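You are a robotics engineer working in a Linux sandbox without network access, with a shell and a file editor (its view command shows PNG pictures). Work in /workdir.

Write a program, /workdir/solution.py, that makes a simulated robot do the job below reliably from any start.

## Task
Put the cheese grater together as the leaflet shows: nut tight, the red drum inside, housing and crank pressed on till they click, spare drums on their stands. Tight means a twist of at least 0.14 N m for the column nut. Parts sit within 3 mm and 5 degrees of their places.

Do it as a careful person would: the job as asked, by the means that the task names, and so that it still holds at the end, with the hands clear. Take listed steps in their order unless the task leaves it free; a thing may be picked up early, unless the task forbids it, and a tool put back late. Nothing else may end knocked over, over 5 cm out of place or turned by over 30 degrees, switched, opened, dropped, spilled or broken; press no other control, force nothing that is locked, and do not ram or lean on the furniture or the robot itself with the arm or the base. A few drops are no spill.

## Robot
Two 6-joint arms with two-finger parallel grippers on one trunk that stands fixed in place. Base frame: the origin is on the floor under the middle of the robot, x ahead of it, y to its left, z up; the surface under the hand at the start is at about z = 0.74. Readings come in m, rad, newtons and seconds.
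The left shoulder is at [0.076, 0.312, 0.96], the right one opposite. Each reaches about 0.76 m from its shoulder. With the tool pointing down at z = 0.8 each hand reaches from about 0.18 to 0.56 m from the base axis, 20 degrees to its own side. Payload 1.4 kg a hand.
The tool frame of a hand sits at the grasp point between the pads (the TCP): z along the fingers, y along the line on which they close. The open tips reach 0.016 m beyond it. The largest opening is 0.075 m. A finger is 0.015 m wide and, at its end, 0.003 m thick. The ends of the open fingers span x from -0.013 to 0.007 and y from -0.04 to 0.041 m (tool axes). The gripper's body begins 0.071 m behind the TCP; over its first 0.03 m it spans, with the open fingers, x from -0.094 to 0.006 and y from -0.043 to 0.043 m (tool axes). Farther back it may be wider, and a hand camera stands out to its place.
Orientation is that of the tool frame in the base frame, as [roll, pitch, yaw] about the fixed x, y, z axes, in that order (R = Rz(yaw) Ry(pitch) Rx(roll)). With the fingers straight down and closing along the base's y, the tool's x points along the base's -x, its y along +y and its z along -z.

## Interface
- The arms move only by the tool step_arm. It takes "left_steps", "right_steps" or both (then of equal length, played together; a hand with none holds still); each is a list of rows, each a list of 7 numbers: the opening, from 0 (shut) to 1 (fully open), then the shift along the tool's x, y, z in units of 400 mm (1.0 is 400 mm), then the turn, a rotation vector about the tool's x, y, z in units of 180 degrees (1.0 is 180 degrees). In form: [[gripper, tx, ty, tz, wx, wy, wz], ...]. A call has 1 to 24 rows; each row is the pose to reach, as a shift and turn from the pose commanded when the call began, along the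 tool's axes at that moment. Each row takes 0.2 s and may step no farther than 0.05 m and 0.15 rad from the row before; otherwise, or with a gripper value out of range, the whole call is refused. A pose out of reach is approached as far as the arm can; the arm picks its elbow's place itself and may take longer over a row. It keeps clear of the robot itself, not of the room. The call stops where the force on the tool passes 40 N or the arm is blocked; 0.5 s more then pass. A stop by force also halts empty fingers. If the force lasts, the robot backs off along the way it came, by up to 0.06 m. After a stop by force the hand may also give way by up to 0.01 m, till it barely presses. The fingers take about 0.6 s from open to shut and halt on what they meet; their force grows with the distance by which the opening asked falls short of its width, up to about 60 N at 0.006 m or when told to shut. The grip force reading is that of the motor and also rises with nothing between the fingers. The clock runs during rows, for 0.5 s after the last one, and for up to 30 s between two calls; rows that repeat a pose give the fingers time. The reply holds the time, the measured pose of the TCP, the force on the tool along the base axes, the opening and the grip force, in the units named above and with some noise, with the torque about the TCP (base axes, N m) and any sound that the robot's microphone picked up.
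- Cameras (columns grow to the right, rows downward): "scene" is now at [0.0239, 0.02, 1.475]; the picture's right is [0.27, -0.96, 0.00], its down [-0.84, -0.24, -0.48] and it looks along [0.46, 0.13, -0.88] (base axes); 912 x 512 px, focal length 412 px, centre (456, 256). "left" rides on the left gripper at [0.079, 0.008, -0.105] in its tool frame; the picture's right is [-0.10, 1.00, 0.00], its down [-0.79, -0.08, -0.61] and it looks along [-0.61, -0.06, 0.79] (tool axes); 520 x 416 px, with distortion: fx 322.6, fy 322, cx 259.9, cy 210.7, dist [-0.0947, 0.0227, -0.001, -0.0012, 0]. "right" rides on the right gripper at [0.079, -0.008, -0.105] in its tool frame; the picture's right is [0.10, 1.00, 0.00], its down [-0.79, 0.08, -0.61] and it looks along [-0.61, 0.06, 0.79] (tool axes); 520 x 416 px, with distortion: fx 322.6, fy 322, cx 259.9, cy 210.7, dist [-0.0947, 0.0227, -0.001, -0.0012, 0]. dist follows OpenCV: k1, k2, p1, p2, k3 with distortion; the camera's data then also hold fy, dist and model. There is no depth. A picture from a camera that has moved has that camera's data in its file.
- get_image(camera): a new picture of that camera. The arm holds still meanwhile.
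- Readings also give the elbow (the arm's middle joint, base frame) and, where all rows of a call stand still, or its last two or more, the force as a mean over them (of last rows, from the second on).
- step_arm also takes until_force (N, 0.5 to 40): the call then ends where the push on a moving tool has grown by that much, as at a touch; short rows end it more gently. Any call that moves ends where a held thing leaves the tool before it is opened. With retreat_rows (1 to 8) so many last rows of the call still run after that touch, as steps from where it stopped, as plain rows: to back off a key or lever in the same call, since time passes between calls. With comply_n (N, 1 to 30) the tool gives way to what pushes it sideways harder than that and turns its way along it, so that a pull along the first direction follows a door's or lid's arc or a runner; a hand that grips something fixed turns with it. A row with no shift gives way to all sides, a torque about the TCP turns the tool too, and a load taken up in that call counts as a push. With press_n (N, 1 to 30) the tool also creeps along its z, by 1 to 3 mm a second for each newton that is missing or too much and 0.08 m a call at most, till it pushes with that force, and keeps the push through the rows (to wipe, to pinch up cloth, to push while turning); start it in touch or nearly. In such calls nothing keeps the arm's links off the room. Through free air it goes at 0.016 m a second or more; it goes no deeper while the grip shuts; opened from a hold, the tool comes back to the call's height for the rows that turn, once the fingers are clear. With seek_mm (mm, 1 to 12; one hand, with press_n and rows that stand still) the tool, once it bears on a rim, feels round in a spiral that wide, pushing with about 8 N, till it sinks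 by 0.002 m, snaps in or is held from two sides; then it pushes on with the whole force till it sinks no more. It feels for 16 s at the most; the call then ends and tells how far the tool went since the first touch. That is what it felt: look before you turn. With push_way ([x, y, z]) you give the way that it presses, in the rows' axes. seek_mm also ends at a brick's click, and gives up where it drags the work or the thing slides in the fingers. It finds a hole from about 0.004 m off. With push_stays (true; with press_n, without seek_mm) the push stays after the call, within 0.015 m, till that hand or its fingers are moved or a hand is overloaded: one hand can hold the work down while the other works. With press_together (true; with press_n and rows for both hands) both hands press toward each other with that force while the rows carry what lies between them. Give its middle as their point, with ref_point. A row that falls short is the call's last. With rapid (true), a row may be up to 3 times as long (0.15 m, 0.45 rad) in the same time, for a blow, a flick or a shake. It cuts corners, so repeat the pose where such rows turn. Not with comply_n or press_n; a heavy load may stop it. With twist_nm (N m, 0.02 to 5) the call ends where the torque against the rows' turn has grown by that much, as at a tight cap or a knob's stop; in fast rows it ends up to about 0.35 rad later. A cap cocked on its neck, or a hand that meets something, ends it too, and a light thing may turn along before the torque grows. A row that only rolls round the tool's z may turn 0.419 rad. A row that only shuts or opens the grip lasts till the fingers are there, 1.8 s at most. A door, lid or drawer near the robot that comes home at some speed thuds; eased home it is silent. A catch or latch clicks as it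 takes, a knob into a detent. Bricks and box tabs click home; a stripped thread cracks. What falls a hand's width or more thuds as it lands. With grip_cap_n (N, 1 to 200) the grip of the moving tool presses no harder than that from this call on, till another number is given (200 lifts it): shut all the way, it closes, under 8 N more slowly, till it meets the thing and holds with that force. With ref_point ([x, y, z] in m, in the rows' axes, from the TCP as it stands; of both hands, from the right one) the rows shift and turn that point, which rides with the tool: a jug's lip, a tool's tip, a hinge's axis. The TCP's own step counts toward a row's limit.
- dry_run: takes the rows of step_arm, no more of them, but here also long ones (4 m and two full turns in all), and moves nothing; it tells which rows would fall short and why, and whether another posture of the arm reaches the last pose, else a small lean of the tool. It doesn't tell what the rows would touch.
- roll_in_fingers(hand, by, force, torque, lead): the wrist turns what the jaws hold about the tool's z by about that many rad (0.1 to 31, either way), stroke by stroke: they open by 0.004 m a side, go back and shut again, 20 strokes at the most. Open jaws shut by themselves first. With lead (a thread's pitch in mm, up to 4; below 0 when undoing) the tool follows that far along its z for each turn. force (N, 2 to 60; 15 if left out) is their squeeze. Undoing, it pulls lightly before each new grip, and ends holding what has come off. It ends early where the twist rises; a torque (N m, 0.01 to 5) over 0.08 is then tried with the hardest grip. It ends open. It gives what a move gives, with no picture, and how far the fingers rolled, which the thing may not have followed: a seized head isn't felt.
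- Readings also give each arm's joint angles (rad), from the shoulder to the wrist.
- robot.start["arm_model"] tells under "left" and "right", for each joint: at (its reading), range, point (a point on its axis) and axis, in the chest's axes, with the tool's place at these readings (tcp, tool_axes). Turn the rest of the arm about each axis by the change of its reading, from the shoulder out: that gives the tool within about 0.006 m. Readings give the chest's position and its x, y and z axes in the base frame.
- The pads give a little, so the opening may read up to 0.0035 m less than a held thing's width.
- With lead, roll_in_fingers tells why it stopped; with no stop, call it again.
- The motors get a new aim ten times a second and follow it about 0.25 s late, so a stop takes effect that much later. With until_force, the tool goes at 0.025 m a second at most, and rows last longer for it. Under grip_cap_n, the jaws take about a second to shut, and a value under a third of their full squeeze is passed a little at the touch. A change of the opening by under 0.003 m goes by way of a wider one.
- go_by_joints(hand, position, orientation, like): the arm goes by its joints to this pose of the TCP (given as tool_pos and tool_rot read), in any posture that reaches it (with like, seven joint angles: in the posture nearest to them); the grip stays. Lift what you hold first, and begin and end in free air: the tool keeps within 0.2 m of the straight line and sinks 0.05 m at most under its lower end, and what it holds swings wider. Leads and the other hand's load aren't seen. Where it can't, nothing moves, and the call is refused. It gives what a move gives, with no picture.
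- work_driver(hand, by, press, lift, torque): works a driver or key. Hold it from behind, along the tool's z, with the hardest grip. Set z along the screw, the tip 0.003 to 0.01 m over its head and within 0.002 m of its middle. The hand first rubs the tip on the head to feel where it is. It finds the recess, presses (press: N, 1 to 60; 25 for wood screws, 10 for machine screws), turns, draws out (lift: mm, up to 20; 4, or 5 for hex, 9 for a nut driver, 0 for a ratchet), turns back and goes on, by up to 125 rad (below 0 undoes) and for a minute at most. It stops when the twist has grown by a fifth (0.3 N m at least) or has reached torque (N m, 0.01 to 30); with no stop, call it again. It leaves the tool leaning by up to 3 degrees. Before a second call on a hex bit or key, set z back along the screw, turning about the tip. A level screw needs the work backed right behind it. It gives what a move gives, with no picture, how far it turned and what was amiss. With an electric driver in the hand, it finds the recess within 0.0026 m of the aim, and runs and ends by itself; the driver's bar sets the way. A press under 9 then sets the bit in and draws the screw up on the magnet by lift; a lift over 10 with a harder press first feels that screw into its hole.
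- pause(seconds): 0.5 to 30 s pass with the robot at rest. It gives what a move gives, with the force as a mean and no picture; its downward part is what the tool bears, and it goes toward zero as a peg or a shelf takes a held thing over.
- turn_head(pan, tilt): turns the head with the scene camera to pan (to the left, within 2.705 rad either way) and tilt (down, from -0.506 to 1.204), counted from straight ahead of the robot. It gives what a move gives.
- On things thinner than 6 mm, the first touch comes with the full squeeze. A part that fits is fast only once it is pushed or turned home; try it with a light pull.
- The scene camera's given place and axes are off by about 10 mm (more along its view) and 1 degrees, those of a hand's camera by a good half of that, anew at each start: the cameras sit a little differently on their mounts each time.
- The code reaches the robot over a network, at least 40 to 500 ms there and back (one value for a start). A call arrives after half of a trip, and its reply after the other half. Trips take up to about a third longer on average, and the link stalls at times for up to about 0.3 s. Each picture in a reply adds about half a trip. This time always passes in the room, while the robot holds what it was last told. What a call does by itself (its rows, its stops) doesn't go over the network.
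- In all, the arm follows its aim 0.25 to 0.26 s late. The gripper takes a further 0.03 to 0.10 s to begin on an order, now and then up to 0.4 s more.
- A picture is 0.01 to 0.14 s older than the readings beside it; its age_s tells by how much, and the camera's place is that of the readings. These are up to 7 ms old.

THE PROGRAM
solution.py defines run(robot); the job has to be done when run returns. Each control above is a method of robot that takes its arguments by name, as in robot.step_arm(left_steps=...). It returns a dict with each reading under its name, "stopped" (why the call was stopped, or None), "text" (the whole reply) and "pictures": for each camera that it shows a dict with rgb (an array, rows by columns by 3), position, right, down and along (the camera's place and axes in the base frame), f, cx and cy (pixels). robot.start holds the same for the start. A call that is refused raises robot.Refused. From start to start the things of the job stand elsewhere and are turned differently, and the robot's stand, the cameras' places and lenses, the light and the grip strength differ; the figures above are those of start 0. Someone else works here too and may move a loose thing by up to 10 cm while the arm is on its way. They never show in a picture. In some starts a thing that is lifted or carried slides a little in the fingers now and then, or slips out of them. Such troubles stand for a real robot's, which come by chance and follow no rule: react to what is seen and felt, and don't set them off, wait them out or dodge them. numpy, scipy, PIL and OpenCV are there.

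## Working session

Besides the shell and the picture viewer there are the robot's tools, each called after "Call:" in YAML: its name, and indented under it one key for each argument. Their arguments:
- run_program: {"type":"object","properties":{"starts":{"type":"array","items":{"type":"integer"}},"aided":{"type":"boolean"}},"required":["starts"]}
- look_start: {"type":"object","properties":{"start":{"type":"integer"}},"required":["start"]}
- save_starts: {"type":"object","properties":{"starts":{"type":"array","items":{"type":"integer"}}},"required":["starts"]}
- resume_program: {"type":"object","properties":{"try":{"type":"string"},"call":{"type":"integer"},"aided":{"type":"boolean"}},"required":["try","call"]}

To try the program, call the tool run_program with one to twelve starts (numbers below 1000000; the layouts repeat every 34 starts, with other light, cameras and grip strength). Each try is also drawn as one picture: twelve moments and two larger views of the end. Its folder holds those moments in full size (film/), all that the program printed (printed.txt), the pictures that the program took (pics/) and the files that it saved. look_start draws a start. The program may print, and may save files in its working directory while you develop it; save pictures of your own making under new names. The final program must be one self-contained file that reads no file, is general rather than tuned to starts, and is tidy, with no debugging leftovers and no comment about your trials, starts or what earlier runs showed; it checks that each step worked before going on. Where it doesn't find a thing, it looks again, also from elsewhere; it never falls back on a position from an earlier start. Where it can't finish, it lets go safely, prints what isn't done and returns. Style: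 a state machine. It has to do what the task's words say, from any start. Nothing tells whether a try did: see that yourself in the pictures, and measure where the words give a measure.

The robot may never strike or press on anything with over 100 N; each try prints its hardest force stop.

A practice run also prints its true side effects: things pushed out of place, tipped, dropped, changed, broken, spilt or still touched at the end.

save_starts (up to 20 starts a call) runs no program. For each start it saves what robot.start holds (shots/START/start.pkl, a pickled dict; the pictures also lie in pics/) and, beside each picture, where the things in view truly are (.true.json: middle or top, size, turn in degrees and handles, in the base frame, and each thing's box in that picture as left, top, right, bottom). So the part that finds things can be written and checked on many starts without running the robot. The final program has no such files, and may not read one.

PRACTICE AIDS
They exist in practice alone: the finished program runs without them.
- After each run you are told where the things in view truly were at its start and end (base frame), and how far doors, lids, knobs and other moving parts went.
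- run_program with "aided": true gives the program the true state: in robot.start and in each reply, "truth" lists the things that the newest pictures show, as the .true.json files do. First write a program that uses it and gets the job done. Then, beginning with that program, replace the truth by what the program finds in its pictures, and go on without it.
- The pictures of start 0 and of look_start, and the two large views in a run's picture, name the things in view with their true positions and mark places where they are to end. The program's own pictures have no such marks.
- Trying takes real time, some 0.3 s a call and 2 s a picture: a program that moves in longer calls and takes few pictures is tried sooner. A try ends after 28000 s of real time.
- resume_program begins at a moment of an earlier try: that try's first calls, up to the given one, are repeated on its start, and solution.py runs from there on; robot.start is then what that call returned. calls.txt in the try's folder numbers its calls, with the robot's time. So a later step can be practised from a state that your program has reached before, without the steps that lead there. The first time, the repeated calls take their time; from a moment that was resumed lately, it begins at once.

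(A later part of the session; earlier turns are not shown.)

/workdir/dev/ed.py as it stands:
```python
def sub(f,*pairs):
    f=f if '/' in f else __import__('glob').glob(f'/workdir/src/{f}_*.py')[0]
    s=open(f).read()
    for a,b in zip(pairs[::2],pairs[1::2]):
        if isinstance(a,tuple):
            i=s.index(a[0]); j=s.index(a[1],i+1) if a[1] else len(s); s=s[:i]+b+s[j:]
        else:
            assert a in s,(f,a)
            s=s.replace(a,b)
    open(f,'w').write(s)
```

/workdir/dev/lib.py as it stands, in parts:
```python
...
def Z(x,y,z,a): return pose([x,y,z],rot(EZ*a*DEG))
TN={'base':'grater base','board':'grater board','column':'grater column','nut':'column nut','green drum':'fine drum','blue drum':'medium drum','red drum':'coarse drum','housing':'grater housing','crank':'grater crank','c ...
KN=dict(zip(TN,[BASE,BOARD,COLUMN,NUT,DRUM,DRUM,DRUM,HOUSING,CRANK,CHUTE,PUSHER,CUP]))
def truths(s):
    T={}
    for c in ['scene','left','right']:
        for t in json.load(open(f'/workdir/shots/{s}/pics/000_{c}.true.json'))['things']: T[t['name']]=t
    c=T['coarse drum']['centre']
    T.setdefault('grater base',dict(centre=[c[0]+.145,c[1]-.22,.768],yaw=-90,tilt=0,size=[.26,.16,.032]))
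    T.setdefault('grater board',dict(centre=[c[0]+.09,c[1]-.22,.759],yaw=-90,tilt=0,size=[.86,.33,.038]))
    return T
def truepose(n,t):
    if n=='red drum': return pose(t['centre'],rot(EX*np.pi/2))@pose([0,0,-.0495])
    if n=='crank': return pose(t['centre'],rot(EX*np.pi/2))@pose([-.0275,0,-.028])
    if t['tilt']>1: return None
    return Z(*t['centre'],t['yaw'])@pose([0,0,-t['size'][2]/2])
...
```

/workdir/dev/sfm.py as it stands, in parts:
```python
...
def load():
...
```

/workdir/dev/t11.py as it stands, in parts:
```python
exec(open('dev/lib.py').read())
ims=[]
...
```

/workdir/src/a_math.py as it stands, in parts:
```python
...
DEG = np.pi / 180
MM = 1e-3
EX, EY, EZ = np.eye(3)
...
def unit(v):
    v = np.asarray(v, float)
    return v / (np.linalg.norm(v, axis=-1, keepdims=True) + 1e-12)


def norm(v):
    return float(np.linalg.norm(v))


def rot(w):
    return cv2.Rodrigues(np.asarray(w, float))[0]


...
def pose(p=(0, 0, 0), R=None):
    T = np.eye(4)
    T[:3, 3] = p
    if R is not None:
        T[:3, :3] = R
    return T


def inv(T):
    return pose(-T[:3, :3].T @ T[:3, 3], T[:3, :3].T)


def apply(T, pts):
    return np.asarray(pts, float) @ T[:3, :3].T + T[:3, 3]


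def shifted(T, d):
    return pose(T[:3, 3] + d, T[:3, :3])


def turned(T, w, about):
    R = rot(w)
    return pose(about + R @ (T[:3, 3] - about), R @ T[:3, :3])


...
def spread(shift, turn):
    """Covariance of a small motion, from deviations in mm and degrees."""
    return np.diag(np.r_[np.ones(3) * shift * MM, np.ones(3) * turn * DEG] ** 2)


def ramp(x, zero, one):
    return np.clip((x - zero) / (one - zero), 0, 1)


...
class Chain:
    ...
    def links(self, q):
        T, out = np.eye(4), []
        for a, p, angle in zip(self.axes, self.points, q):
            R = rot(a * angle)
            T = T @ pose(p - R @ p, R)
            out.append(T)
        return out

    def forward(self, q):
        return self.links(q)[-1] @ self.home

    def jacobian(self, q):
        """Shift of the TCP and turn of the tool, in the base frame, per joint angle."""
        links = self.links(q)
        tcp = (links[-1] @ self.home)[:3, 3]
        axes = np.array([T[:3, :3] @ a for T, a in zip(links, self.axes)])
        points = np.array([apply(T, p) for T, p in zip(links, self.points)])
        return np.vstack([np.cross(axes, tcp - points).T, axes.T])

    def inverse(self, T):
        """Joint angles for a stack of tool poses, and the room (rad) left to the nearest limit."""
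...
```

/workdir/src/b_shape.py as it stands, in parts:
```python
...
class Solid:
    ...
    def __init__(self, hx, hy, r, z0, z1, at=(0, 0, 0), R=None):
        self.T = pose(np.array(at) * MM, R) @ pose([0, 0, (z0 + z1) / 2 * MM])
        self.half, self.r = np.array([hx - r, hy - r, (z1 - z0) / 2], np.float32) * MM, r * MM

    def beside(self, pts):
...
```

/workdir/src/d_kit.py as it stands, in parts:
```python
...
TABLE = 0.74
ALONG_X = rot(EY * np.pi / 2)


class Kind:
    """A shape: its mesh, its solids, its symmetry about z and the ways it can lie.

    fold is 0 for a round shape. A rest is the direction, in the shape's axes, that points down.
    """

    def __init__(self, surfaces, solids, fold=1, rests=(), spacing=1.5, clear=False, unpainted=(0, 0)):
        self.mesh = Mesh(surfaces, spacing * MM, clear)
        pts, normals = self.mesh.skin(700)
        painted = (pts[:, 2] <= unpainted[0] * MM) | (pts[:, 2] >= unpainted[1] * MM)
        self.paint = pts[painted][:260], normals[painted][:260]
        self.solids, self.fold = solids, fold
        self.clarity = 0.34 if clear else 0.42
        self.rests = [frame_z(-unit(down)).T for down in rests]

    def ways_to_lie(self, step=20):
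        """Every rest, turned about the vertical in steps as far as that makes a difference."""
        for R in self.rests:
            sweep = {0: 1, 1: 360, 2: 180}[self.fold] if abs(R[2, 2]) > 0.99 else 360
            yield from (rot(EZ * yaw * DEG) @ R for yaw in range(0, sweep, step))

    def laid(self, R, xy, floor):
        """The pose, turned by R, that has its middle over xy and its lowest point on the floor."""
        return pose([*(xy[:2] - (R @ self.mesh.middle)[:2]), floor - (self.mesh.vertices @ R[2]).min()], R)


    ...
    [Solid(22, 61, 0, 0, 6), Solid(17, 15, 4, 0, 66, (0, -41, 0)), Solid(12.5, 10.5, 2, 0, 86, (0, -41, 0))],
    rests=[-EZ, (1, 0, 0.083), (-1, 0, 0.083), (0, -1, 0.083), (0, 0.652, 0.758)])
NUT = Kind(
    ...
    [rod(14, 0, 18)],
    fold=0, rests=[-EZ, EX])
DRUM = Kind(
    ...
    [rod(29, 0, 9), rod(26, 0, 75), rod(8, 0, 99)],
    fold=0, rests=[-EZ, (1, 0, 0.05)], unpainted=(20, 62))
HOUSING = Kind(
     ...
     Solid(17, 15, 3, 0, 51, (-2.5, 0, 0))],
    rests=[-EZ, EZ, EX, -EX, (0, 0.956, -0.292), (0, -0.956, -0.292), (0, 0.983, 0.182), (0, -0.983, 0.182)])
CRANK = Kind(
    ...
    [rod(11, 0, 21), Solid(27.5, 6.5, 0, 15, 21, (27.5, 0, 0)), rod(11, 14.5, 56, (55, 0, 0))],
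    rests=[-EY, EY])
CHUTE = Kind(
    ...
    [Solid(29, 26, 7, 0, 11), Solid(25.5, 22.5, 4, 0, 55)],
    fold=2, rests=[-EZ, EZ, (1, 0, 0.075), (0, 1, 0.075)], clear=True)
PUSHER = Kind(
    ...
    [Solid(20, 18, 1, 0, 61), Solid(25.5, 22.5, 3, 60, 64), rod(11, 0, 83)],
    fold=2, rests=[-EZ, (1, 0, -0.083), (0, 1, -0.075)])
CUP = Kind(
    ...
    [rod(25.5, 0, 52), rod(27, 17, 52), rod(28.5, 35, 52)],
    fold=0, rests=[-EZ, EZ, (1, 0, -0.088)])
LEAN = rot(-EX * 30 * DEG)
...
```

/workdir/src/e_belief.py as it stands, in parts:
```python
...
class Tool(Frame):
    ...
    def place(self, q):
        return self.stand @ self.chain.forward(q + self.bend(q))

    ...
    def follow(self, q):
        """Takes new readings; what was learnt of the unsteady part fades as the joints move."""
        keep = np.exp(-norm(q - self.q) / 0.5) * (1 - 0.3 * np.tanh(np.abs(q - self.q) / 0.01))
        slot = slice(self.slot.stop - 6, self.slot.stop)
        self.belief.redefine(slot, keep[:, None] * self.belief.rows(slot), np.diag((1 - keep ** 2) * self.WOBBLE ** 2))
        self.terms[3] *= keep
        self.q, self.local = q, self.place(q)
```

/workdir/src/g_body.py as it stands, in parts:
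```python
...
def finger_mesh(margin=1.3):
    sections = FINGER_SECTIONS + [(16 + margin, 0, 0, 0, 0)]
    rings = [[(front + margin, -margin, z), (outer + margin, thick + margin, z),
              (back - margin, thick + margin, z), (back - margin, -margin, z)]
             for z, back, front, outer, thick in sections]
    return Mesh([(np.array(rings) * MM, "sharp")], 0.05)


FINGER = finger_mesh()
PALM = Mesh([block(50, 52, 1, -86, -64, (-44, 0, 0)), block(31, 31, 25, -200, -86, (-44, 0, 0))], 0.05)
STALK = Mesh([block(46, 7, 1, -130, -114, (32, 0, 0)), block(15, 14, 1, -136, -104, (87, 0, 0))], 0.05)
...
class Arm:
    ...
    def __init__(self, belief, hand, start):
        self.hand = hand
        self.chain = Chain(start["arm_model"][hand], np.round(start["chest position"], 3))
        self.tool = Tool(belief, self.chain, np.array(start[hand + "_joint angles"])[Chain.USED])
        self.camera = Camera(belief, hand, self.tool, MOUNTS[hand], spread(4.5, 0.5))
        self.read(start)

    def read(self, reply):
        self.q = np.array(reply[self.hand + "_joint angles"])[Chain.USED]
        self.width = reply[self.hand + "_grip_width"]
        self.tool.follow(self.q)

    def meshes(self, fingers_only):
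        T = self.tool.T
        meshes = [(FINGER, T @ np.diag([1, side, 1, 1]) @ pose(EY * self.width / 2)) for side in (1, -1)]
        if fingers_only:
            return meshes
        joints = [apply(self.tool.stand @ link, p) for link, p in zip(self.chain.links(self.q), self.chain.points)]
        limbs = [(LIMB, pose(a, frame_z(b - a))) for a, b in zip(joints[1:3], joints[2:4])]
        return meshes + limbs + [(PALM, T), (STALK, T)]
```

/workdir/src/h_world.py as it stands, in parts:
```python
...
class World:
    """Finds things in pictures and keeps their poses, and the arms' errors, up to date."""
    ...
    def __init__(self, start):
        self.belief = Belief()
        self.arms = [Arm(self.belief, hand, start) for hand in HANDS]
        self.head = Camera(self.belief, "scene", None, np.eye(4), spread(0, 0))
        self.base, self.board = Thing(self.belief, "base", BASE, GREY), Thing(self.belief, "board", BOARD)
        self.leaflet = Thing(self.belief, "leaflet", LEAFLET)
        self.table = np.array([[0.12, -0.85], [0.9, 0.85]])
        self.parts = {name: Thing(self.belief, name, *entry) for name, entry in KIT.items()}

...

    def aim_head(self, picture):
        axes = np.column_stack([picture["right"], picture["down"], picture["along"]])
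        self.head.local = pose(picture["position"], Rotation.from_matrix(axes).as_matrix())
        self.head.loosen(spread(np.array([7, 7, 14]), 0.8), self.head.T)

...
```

```bash
cd /workdir; python3 - <<'EOF'
exec(open('dev/ed.py').read())
sub('a',('    def forward(self, q):','    def jacobian'),'''    def forward(self, q):
        return self.links(q)[-1] @ self.home

    def elbow_and_wrist(self, q):
        """Places of the third and fourth joints for a stack of joint angles."""
        out = np.column_stack([np.cos(q[:, 0]), self.sign * np.sin(q[:, 0]), 0 * q[:, 0]])
        lean, slope = q[:, 1:2], q[:, 1:2] + q[:, 2:3] + self.crook
        shoulder = self.points[1] + (self.points[1, 0] - self.points[0, 0]) * (out - EX)
        elbow = shoulder + self.upper * (np.sin(lean) * out + np.cos(lean) * EZ)
        return elbow, elbow + self.fore * (np.sin(slope) * out + np.cos(slope) * EZ)

''',('def shifted','def turned'),'''def shifted(T, d):
    T = T.copy()
    T[..., :3, 3] += d
    return T


''',('def apply','def shifted'),'''def apply(T, pts):
    if T.ndim == 3:
        return pts @ T[:, :3, :3].transpose(0, 2, 1) + T[:, None, :3, 3]
    return np.asarray(pts, float) @ T[:3, :3].T + T[:3, 3]


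''')
sub('b','''        self.half, self.r = np.array([hx - r, hy - r, (z1 - z0) / 2], np.float32) * MM, r * MM
''','''        self.half, self.r = np.array([hx - r, hy - r, (z1 - z0) / 2]) * MM, r * MM

    def samples(self):
        """Points on the rims of the prism and round its waist."""
        a = (np.arange(12) + 0.5) * np.pi / 6
        ring = np.column_stack([np.cos(a), np.sin(a)])
        ring = self.r * ring + np.clip(1.5 * ring, -1, 1) * self.half[:2]
        return apply(self.T, [(*xy, z * self.half[2]) for z in (-1, 0, 1) for xy in ring])
''')
sub('d','''        self.solids, self.fold = solids, fold
''','''        self.solids, self.fold, self.grips = solids, fold, grips
        self.hull = np.vstack([solid.samples() for solid in solids])
''','rests=(), spacing','rests=(), grips=(), spacing',
'''that points down.
''','''that points down.
    A grip is a place for the pads, the headings of the line on which they close, the width there,
    how far from the fingertips it lies, and a cost.
''',
'ALONG_X = rot(EY * np.pi / 2)','ALONG_X = rot(EY * np.pi / 2)\nON_X, ON_Y, ANY = (0, 180), (90, 270), range(0, 360, 15)',
'(0, 0.652, 0.758)])','(0, 0.652, 0.758)],\n    grips=[((0, -41, 52), ON_X, 34, 14, 0), ((0, -41, 52), ON_Y, 30, 14, 0)])',
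'fold=0, rests=[-EZ, EX])','fold=0, rests=[-EZ, EX], grips=[((0, 0, 11), ANY, 28, 6, 0)])',
'unpainted=(20, 62))','unpainted=(20, 62),\n    grips=[((0, 0, 56), ANY, 52, 12, 0), ((0, 0, 4), ANY, 58, 6, 0.5)])',
'(0, -0.983, 0.182)])','(0, -0.983, 0.182)],\n    grips=[((-2.5, 0, 87), ON_Y, 44, 11, 0), ((-2.5, 0, 93), ON_X, 50, 8, 0.2), ((-2.5, 0, 51), ON_Y, 61, 12, 0.4)])',
'rests=[-EY, EY])','rests=[-EY, EY], grips=[((0, 0, 15), ANY, 22, 6, 0), ((55, 0, 38), ANY, 22, 7, 0.5)])',
'(0, 1, 0.075)], clear=True)','(0, 1, 0.075)], clear=True,\n    grips=[((0, 0, 40), ON_X, 51, 12, 0), ((0, 0, 40), ON_Y, 45, 12, 0)])',
'(0, 1, -0.075)])','(0, 1, -0.075)],\n    grips=[((0, 0, 76), ANY, 22, 7, 0), ((0, 0, 40), ON_X, 40, 10, 0.3), ((0, 0, 40), ON_Y, 36, 10, 0.3)])',
'(1, 0, -0.088)])','(1, 0, -0.088)], grips=[((0, 0, 45), ANY, 57, 11, 0)])')
sub('g','''FINGER = finger_mesh()
''','''def finger_beads():
    """Points on a finger's pad and outside, each with the room (mm) that it wants around it."""
    sections, beads = np.array(FINGER_SECTIONS, float), []
    for z in (15.5, 9, 1, -9, -20, -33, -47, -62):
        back, front, outer, thick = (np.interp(z, sections[:, 0], column) for column in sections[:, 1:].T)
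        room = 1 + (16 - z) * 0.07
        for share in np.linspace(0, 1, 2 + int((front - back) // 22)):
            beads += [(back + share * (front - back), 0, z, room), (back + share * (outer - back), thick, z, room)]
    return np.array(beads) * MM


def hand_beads(widths):
    """Balls that cover the hand at some openings: their middles for each opening, and their radii."""
    beads = np.vstack([FINGER_BEADS, FINGER_BEADS * [1, -1, 1, 1], PALM_BEADS])
    side = np.r_[np.ones(len(FINGER_BEADS)), -np.ones(len(FINGER_BEADS)), np.zeros(len(PALM_BEADS))]
    return beads[:, :3] + np.reshape(widths, (-1, 1, 1)) / 2 * side[:, None] * EY, beads[:, 3]


FINGER_BEADS = finger_beads()
PALM_BEADS = MM * np.array(
    [(x, y, -80, 20) for x in (-82, -44, -6) for y in (-40, -14, 14, 40)]
    + [(-44, 0, z, 42) for z in (-115, -145)] + [(-44, 0, -175, 52)]
    + [(x, 0, -122, 14) for x in (10, 32, 54)] + [(87, 0, -119, 29)])
FINGER = finger_mesh()
''','''        self.read(start)

''','''        self.load = None
        self.read(start)

''','''    def meshes(self''','''    def solve(self, T):
        """Rough readings for a stack of true tool poses, and the room left to the joints' limits."""
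        q = self.chain.inverse(inv(self.tool.stand) @ T)
        shifted_q = q[0] - self.tool.terms[0]
        return shifted_q, np.minimum(q[1], np.minimum(shifted_q - self.chain.low, self.chain.high - shifted_q).min(1))

    def beads(self, T, q, widths):
        """Balls that cover hand and forearm in a stack of postures, and their radii."""
        middles, radii = hand_beads(widths)
        elbow, wrist = (apply(self.tool.stand, p)[:, None] for p in self.chain.elbow_and_wrist(q))
        limb = wrist + (elbow - wrist) * np.linspace(0, 1, 6)[:, None]
        return np.concatenate([apply(T, middles), limb], 1), np.r_[radii, np.full(6, 0.052)]

    def meshes(self''')
EOF
cat > src/i_plan.py <<'EOF'


# ----------------------------------------------------------------------------
# Planning: clearances, grasps, paths and places to look from
# ----------------------------------------------------------------------------

REST = np.array([-0.7, -0.15, 1.65, 1.3, np.pi / 2, 0])
SPARE = 22 * MM


class Obstacles:
    """The table and a set of solids and balls, to measure clearances against."""

    FAR = 0.04

    def __init__(self, placed, balls=None, table=TABLE):
        self.solids = [(solid, inv(T @ solid.T)) for kind, T in placed for solid in kind.solids]
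        self.balls, self.table = balls, table

    @classmethod
    def around(cls, world, arm, skip=(), other_arm=True):
        """All that an arm has to keep clear of, but for what it holds and some things to skip."""
        other = world.other(arm)
        placed = [(t.kind, t.T) for t in world.things if t not in skip and t is not arm.load]
        balls = other.beads(other.tool.T[None], other.q[None], other.width) if other_arm else None
        return cls(placed + [(DECK, arm.tool.stand)], balls)

    def clearance(self, middles, radii=0.0):
        """For each of a stack of sets of balls, the smallest gap to anything, up to FAR."""
        gaps = np.minimum((middles[..., 2] - radii).min(1) - self.table, self.FAR)
        centre = middles.mean(1)
        extent = (np.linalg.norm(middles - centre[:, None], axis=2) + radii).max(1)
        for solid, back in self.solids:
            near = np.flatnonzero(solid.distance(apply(back, centre)) - extent < gaps)
            if len(near):
                gaps[near] = np.minimum(gaps[near], (solid.distance(apply(back, middles[near])) - radii).min(1))
        if self.balls is not None:
            others, sizes = self.balls[0][0], self.balls[1]
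            few = (sizes > 0.01) | (np.arange(len(sizes)) % 5 == 0)
            for ball, size in zip(others[few], np.maximum(sizes[few], 0.012)):
                near = np.flatnonzero(np.linalg.norm(centre - ball, axis=1) - extent - size < gaps)
                if len(near):
                    apart = np.linalg.norm(middles[near] - ball, axis=2) - radii - size
                    gaps[near] = np.minimum(gaps[near], apart.min(1))
        return gaps


class Grasps:
    """Every way in which the hand can hold a shape; grasps that its symmetry makes alike share a family."""

    def __init__(self, kind):
        rows, families = [], {}
        for n, (at, headings, width, depth, cost) in enumerate(kind.grips):
            for heading in headings:
                for lean in range(0, 181, 10):
                    R = rot(EZ * (heading - 90) * DEG) @ rot(EY * (180 - lean) * DEG)
                    alike = (n, lean, heading % (360 // kind.fold) if kind.fold else 0)
                    alike += (np.sign(lean),)
                    for flip in (0, 1) if 0 < lean < 180 else (0,):
                        G = pose(np.array(at) * MM, R @ rot(EZ * np.pi * flip)) @ pose([0.2 * depth * MM, 0, (depth - 16) * MM])
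                        rows.append((G, width * MM, cost, families.setdefault((*alike, flip), len(families)), n))
        G, widths, costs, family, grip = map(np.array, zip(*rows))
        itself = Obstacles([(kind, np.eye(4))], table=-1)
        middles, radii = hand_beads(widths)
        fits = itself.clearance(apply(G, middles), np.where(radii > 0.01, radii, 0)) > -0.6 * MM
        self.G, self.widths, self.costs, self.family, self.grip = (a[fits] for a in (G, widths, costs, family, grip))
        self.families = len(families)


GRASPS = {kind: Grasps(kind) for kind, *_ in KIT.values()}


def opening_for(width):
    return np.minimum(width + SPARE, OPEN)


def way_out(T):
    """The direction in which a hand leaves a grasp: back and up, in the plane of its fingers."""
    y, z = T[..., :3, 1], T[..., :3, 2]
    return unit(0.8 * (EZ - y * y[..., 2:]) - z)


class Station:
    """A pose at which a part is taken or left, with what each grasp costs there for each arm."""

    def __init__(self, part, T, lift=0.05 * EZ, seat=False):
        self.part, self.T, self.lift, self.seat = part, T, lift, seat
        self.grasps, self.costs = GRASPS[part.kind], {}

    def assess(self, arm, obstacles, wanted=None):
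        """Fills in the costs of the grasps of the wanted families, and gives each family's least."""
        grasps = self.grasps
        i = np.arange(len(grasps.G)) if wanted is None else np.flatnonzero(wanted[grasps.family])
        T = self.T @ grasps.G[i]
        cost = grasps.costs[i] + 1.2 * np.arccos(np.clip(-T[:, 2, 2], -1, 1)) ** 2
        itself = Obstacles([(self.part.kind, self.T)], table=-1)
        checks = [(0, 0, True), (0, 1, False), (0.05, 0, True), (0.025, 0, True), (0, 0, False)]
        for out, lifted, _ in checks[:3]:
            room = arm.solve(shifted(T, out * way_out(T) + lifted * self.lift))[1]
            i, T, cost = (a[room > 0.06] for a in (i, T, cost + 0.6 * ramp(room, 0.3, 0.06) ** 2))
        for out, lifted, is_open in checks:
            if not len(i):
                break
            there = shifted(T, out * way_out(T) + lifted * self.lift)
            widths = opening_for(grasps.widths[i]) if is_open else grasps.widths[i]
            beads = arm.beads(there, arm.solve(there)[0], widths)
            clear = obstacles.clearance(*beads)
            cost = cost + 0.35 * ramp(clear, 0.012, 0) ** 2
            if out:
                clear = np.minimum(clear, itself.clearance(*beads) + 2 * MM)
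            i, T, cost = (a[clear > 0] for a in (i, T, cost))
        self.costs[arm] = np.full(len(grasps.G), np.inf)
        self.costs[arm][i] = cost
        least = np.full(grasps.families, np.inf)
        np.minimum.at(least, grasps.family[i], cost)
        return least

    def best(self, arm, family):
        return int(np.argmin(np.where(self.grasps.family == family, self.costs[arm], np.inf)))


class Transfer:
    """One carry: the arm, its grasp in the part's axes, and the part's pose where it is left."""

    def __init__(self, arm, family, origin, target, cost):
        grasps, i = origin.grasps, origin.best(arm, family)
        self.arm, self.grasp, self.width, self.cost = arm, grasps.G[i], grasps.widths[i], cost
        self.goal = target.T @ grasps.G[target.best(arm, family)] @ inv(self.grasp)
        self.seat, self.family = target.seat, family


class Planner:
    """Chooses grasps, stopovers, paths and viewpoints."""

    STOPOVER_COST = 3.0

    def __init__(self, world):
        self.world = world
        self.rng = np.random.default_rng(0)

    def free_spots(self, part, count=6):
        """Well-spread places on the board with room for a part."""
        world = self.world
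        inset = part.kind.mesh.radius * 0.75
        x, y = np.arange(-0.43 + inset, 0.43 - inset, 0.015), np.arange(-0.165 + inset, 0.14 - inset, 0.012)
        spots = apply(world.board.T, np.stack(np.meshgrid(x, y, 0.02), -1).reshape(-1, 3))
        others = Obstacles([(t.kind, t.T) for t in world.things if t not in (part, world.board)], table=-1)
        others.FAR = 0.2
        room = np.minimum(others.clearance(spots[:, None]), world.bare(spots)) - inset
        merit = np.where(room > 0.004, np.minimum(room, 0.04) - 0.3 * np.abs(spots[:, 0] - 0.38), -np.inf)
        chosen = []
        while len(chosen) < count and np.isfinite(merit.max()):
            chosen.append(spots[merit.argmax()])
            merit[np.linalg.norm(spots - chosen[-1], axis=1) < 0.09] = -np.inf
        return chosen

    def transfer(self, part, seats, shunned=()):
        """The first carry on the cheapest way to one of a part's seats, with stopovers if need be."""
        arms, families = self.world.arms, GRASPS[part.kind].families
        obstacles = [Obstacles.around(self.world, arm, [part], other_arm=False) for arm in arms]

        def assess(stations, wanted=None):
            masks = [None, None] if wanted is None else wanted.reshape(2, -1)
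            return np.array([np.concatenate([s.assess(*entry) for entry in zip(arms, obstacles, masks)])
                             for s in stations]).reshape(len(stations), 2 * families)

        def cheapest(stations, costs):
            if not np.isfinite(costs).any():
                return None
            k, way = np.unravel_index(costs.argmin(), costs.shape)
            return Transfer(arms[way // families], way % families, origin, stations[k], costs.min())

        origin = Station(part, part.T)
        take, leave = assess([origin])[0], assess(seats)
        for arm, family in shunned:
            take[arms.index(arm) * families + family] += 1.5
        best = cheapest(seats, take + leave)
        if best is not None and best.cost < take.min() + leave.min() + self.STOPOVER_COST:
            return best
        leave, floor = leave.min(0), TABLE + 12 * MM
        for thorough in (False, True):
            ways = [R for R in part.kind.ways_to_lie(30) if thorough or R[2, 2] > 0.99]
            stops = [Station(part, part.kind.laid(R, spot, floor)) for spot in self.free_spots(part) for R in ways]
            stops = [s for s in stops if obstacles[0].clearance(apply(shifted(s.T, 6 * MM * EZ), part.kind.hull)[None]) > 4 * MM]
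            at = assess(stops, None if thorough else np.isfinite(take) | np.isfinite(leave))
            onward = (at + leave).min(1, initial=np.inf) + self.STOPOVER_COST
            for _ in range(2 * thorough):
                relay = (at + onward[:, None]).min(0, initial=np.inf)
                onward = np.minimum(onward, (at + relay).min(1, initial=np.inf) + self.STOPOVER_COST)
            via = cheapest(stops, take + at + onward[:, None])
            if via is not None or best is not None:
                return min(filter(None, (best, via)), key=lambda t: t.cost)
        return None

    def gaps(self, arm, obstacles, q, width):
        """Clearance of an arm and its load in each of some postures."""
        T = np.array([arm.tool.stand @ arm.chain.forward(row + arm.tool.terms[0]) for row in q])
        gaps = obstacles.clearance(*arm.beads(T, q, width))
        if arm.load is not None:
            gaps = np.minimum(gaps, obstacles.clearance(apply(T @ arm.load.local, arm.load.kind.hull)))
        return gaps

    def path(self, arm, goal, width):
        """Postures that lead to the goal's through free air, or None."""
        obstacles, start = Obstacles.around(self.world, arm), arm.q
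        ends = self.gaps(arm, obstacles, np.array([start, goal]), width)
        A, B = arm.tool.T, arm.tool.place(goal)

        def length(a, b):
            return norm((b - a) * [0.4, 0.4, 0.3, 0.25, 0.17, 0.12])

        def free(a, b):
            q = np.linspace(a, b, 2 + int(length(a, b) / 0.018))
            want = np.array([min(0.022, ends[0] + 0.15 * length(start, row), ends[1] + 0.15 * length(row, goal)) for row in q])
            return all((self.gaps(arm, obstacles, q[k::3], width) > want[k::3] - 1.5 * MM).all() for k in range(min(3, len(q))))

        def exits(T, q, wild):
            moves = [h * EZ + back * unit(arm.chain.points[1] - T[:3, 3]) for h, back in
                     ((0.04, 0), (0.09, 0), (0.03, 0.06), (0.1, 0.08), (0.16, 0.03), (0.2, 0.12), (0.05, 0.15))]
            moves += [d * way_out(T) for d in (0.05, 0.11)] + [d * EY + 0.03 * EZ for d in (-0.08, 0.08)]
            if wild:
                moves = self.rng.normal(0, 0.08, (25, 3)) + 0.07 * EZ
            near = arm.solve(np.array([shifted(T, d) for d in moves]))[0]
            near = np.clip(near, arm.chain.low + 0.05, arm.chain.high - 0.05)
            return [row for row in near if row[2] + arm.chain.crook > 0.3 and free(q, row)]

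        if free(start, goal):
            return [goal]
        firsts, lasts = [start], [goal]
        for wild in (False, True):
            firsts, lasts = firsts + exits(A, start, wild), lasts + exits(B, goal, wild)
            routes = [[a, b] for a in firsts for b in lasts]
            routes += [[a, np.r_[(a[0] + b[0]) / 2, REST[1:3], (a[3:] + b[3:]) / 2], b] for a, b in routes]
            routes.sort(key=lambda r: sum(length(a, b) for a, b in zip([start, *r], [*r, goal])))
            for route in routes[:300]:
                if all(free(a, b) for a, b in zip(route, route[1:])):
                    return [*route, goal]
        return None

    def viewpoints(self, arm, point, far=0.2, prefer=None, subject=()):
        """Postures, best first, from which an arm's camera has a clear view of a point."""
        n = 2500
        heading, dip = self.rng.uniform(-np.pi, np.pi, n), self.rng.uniform(5, 85, n) * DEG
        sight = np.column_stack([np.cos(dip) * np.cos(heading), np.cos(dip) * np.sin(heading), -np.sin(dip)])
        y = unit(np.cross(sight, self.rng.normal(size=(n, 3))))
        distance = far * self.rng.uniform(0.85, 1.7, n)
        T = np.tile(np.eye(4), (n, 1, 1))
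        T[:, :3] = np.stack([np.cross(y, sight), y, sight, point - distance[:, None] * sight], 2)
        T = T @ pose(R=rot(-EX * 0.27)) @ inv(arm.camera.local)
        q, room = arm.solve(T)
        cost = 1.5 * distance / far + 0.25 * np.linalg.norm(q - arm.q, axis=1) + (prefer(sight) if prefer else 0)
        i = np.flatnonzero(room > 0.1)
        i = i[np.argsort(cost[i])][:150]
        if not len(i):
            return []
        i = i[Obstacles.around(self.world, arm).clearance(*arm.beads(T[i], q[i], OPEN)) > 0.025]
        if not len(i):
            return []
        line = point - (np.linspace(0.15, 0.9, 14)[:, None] * distance[i, None, None]) * sight[i, None]
        hidden = ramp(Obstacles.around(self.world, arm, subject).clearance(line), 0.012, -0.003)
        return q[i[np.argsort(cost[i] + 3 * hidden)]]
EOF
python3 - <<'EOF'
exec(open('dev/ed.py').read())
sub('i',"                    alike += (np.sign(lean),)\n","")
sub('h','''    def aim_head''','''    def other(self, arm):
        return self.arms[1 - self.arms.index(arm)]

    def bare(self, pts):
        """How far points on the board are from its blocks and cradles."""
        return cKDTree(self.clutter).query(pts[:, :2])[0] if len(self.clutter) else np.ones(len(pts))

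    def aim_head''','''        self.parts = {name''','''        self.clutter = np.zeros((0, 2))
        self.parts = {name''')
EOF
cat >> dev/lib.py <<'EOF'
def fakeworld(s):
    d=pickle.load(open(f'/workdir/shots/{s}/start.pkl','rb')); T=truths(s); W=World(d)
    for a in W.arms: a.q=REST.copy(); a.tool.follow(a.q)
    for t in [W.base,W.board,*W.parts.values()]:
        e=T.get(TN[t.name])
        if e is None: continue
        P=truepose(t.name,e)
        if P is None:
            R=min(t.kind.rests,key=lambda R:abs(np.arccos(R[2,2])/DEG-e['tilt'])); P=t.kind.laid(rot(EZ*e['yaw']*DEG)@R,np.array(e['centre']),e['foot_top_z'][0] if e['tilt']>30 else .752)
        t.put(None,P,spread(0,0)); t.known=True
    W.leaflet.put(None,W.base.T@pose([0,.14,-.012]),spread(0,0)); W.leaflet.known=True
    return W
EOF
cat > dev/t12.py <<'EOF'
exec(open('dev/lib.py').read())
print({n:len(GRASPS[k[0]].G) for n,k in KIT.items()})
LIFT={'column':(0,0,30),'nut':(0,0,24),'green drum':(0,0,20),'blue drum':(0,0,20),'housing':(0,0,30),'red drum':(-100,0,0),'crank':(25,0,0),'chute':(0,0,20),'pusher':(0,0,70),'cup':(0,0,14)}
for s in eval(sys.argv[1]):
    W=fakeworld(s); P=Planner(W); o=''; t0=time.time()
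    for n,p in W.parts.items():
        G=W.base.T@p.seat; o+=' |'+n[:3]
        for k in range(4):
            if not p.known: break
            seats=[Station(p,G@pose(R=rot(EZ*a*DEG)),W.base.T[:3,:3]@LIFT[n]*MM,True) for a in (range(0,360,20) if n=='crank' else [0])]
            t=P.transfer(p,seats)
            if t is None: o+=' FAIL'; break
            tl=lambda T: np.arccos(-T[2,2])/DEG
            o+=' %s%.0f>%.0f(%.1f)'%(t.arm.hand[0],tl(p.T@t.grasp),tl(t.goal@t.grasp),t.cost)
            p.put(None,t.goal,spread(0,0))
            if t.seat: break
        p.put(None,G,spread(0,0)); p.known=True
    print(s,o,'%.0fs'%(time.time()-t0),flush=True)
EOF
python3 dev/t12.py 'range(0,10)'
```

```text
{'column': 106, 'nut': 864, 'green drum': 1464, 'blue drum': 1464, 'housing': 139, 'red drum': 1464, 'crank': 1134, 'chute': 96, 'pusher': 508, 'cup': 864}
0  |col r40>40(1.5) |nut r50>50(4.9) |gre l20>20(0.6) |blu l40>40(1.4) |hou r50>50(2.5) |red FAIL |cra r30>31(1.7) |chu r50>50(1.9) |pus l40>40(1.5) |cup l25>60(1.8) 12s
1  |col r0>0(0.0) |nut r0>0(0.6) |gre l20>20(0.3) |blu l33>60(2.6) |hou r10>10(0.2) |red FAIL |cra r10>14(0.8) |chu r20>20(0.3) |pus r40>40(1.5) |cup l40>40(1.4) 9s
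2  |col r40>40(1.9) |nut l30>30(1.9) |gre l30>30(1.2) |blu l40>40(1.4) |hou r50>50(2.2) |red FAIL |cra r30>31(1.7) |chu r50>50(1.9) |pus l40>40(1.5) |cup l40>40(1.4) 10s
3  |col r0>0(0.0) |nut r0>0(0.7) |gre l0>0(0.0) |blu l20>20(0.3) |hou r20>20(0.7) |red FAIL |cra r20>22(1.2) |chu r20>20(0.4) |pus r30>30(0.9) |cup l40>40(1.4) 10s
4  |col r10>10(0.1) |nut l0>0(0.6) |gre l0>0(0.0) |blu l0>0(0.0) |hou r10>10(3.2) l10>10(0.1) |red FAIL |cra r10>14(1.6) |chu r30>30(0.7) |pus l20>20(0.8) |cup l40>40(1.4) 10s
5  |col r0>0(0.0) |nut r0>0(0.7) |gre l0>0(0.0) |blu l20>20(0.3) |hou r20>20(0.7) |red FAIL |cra r20>22(1.2) |chu r20>20(0.4) |pus l40>40(1.5) |cup l25>60(2.2) 9s
6  |col r20>20(3.4) l10>10(0.1) |nut l10>10(1.7) |gre l10>10(0.1) |blu l20>20(0.5) |hou r33>40(5.0) l30>30(0.7) |red FAIL |cra r30>31(1.7) |chu r40>40(1.4) |pus l30>30(1.1) |cup l40>40(1.4) 12s
7  |col r20>20(0.4) |nut l30>30(1.7) |gre l10>10(0.2) |blu l20>20(0.5) |hou r0>0(3.8) l30>30(0.8) |red FAIL |cra r30>31(1.7) |chu r30>30(1.0) |pus l40>40(1.5) |cup l40>40(1.4) 12s
8  |col r20>20(0.3) |nut r0>0(0.5) |gre l0>0(0.0) |blu l20>20(0.4) |hou r10>10(0.1) |red FAIL |cra r0>10(1.4) |chu r20>20(0.3) |pus r30>30(0.9) |cup l40>40(1.4) 9s
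9  |col r0>0(3.7) r30>30(0.7) |nut FAIL |gre l3>3(4.9) l43>50(1.6) |blu l60>60(3.2) |hou r30>30(5.5) r40>40(1.6) |red FAIL |cra r10>14(1.0) |chu r10>10(4.7) r40>40(1.5) |pus l60>60(2.9) |cup l40>40(1.4) 26s
```

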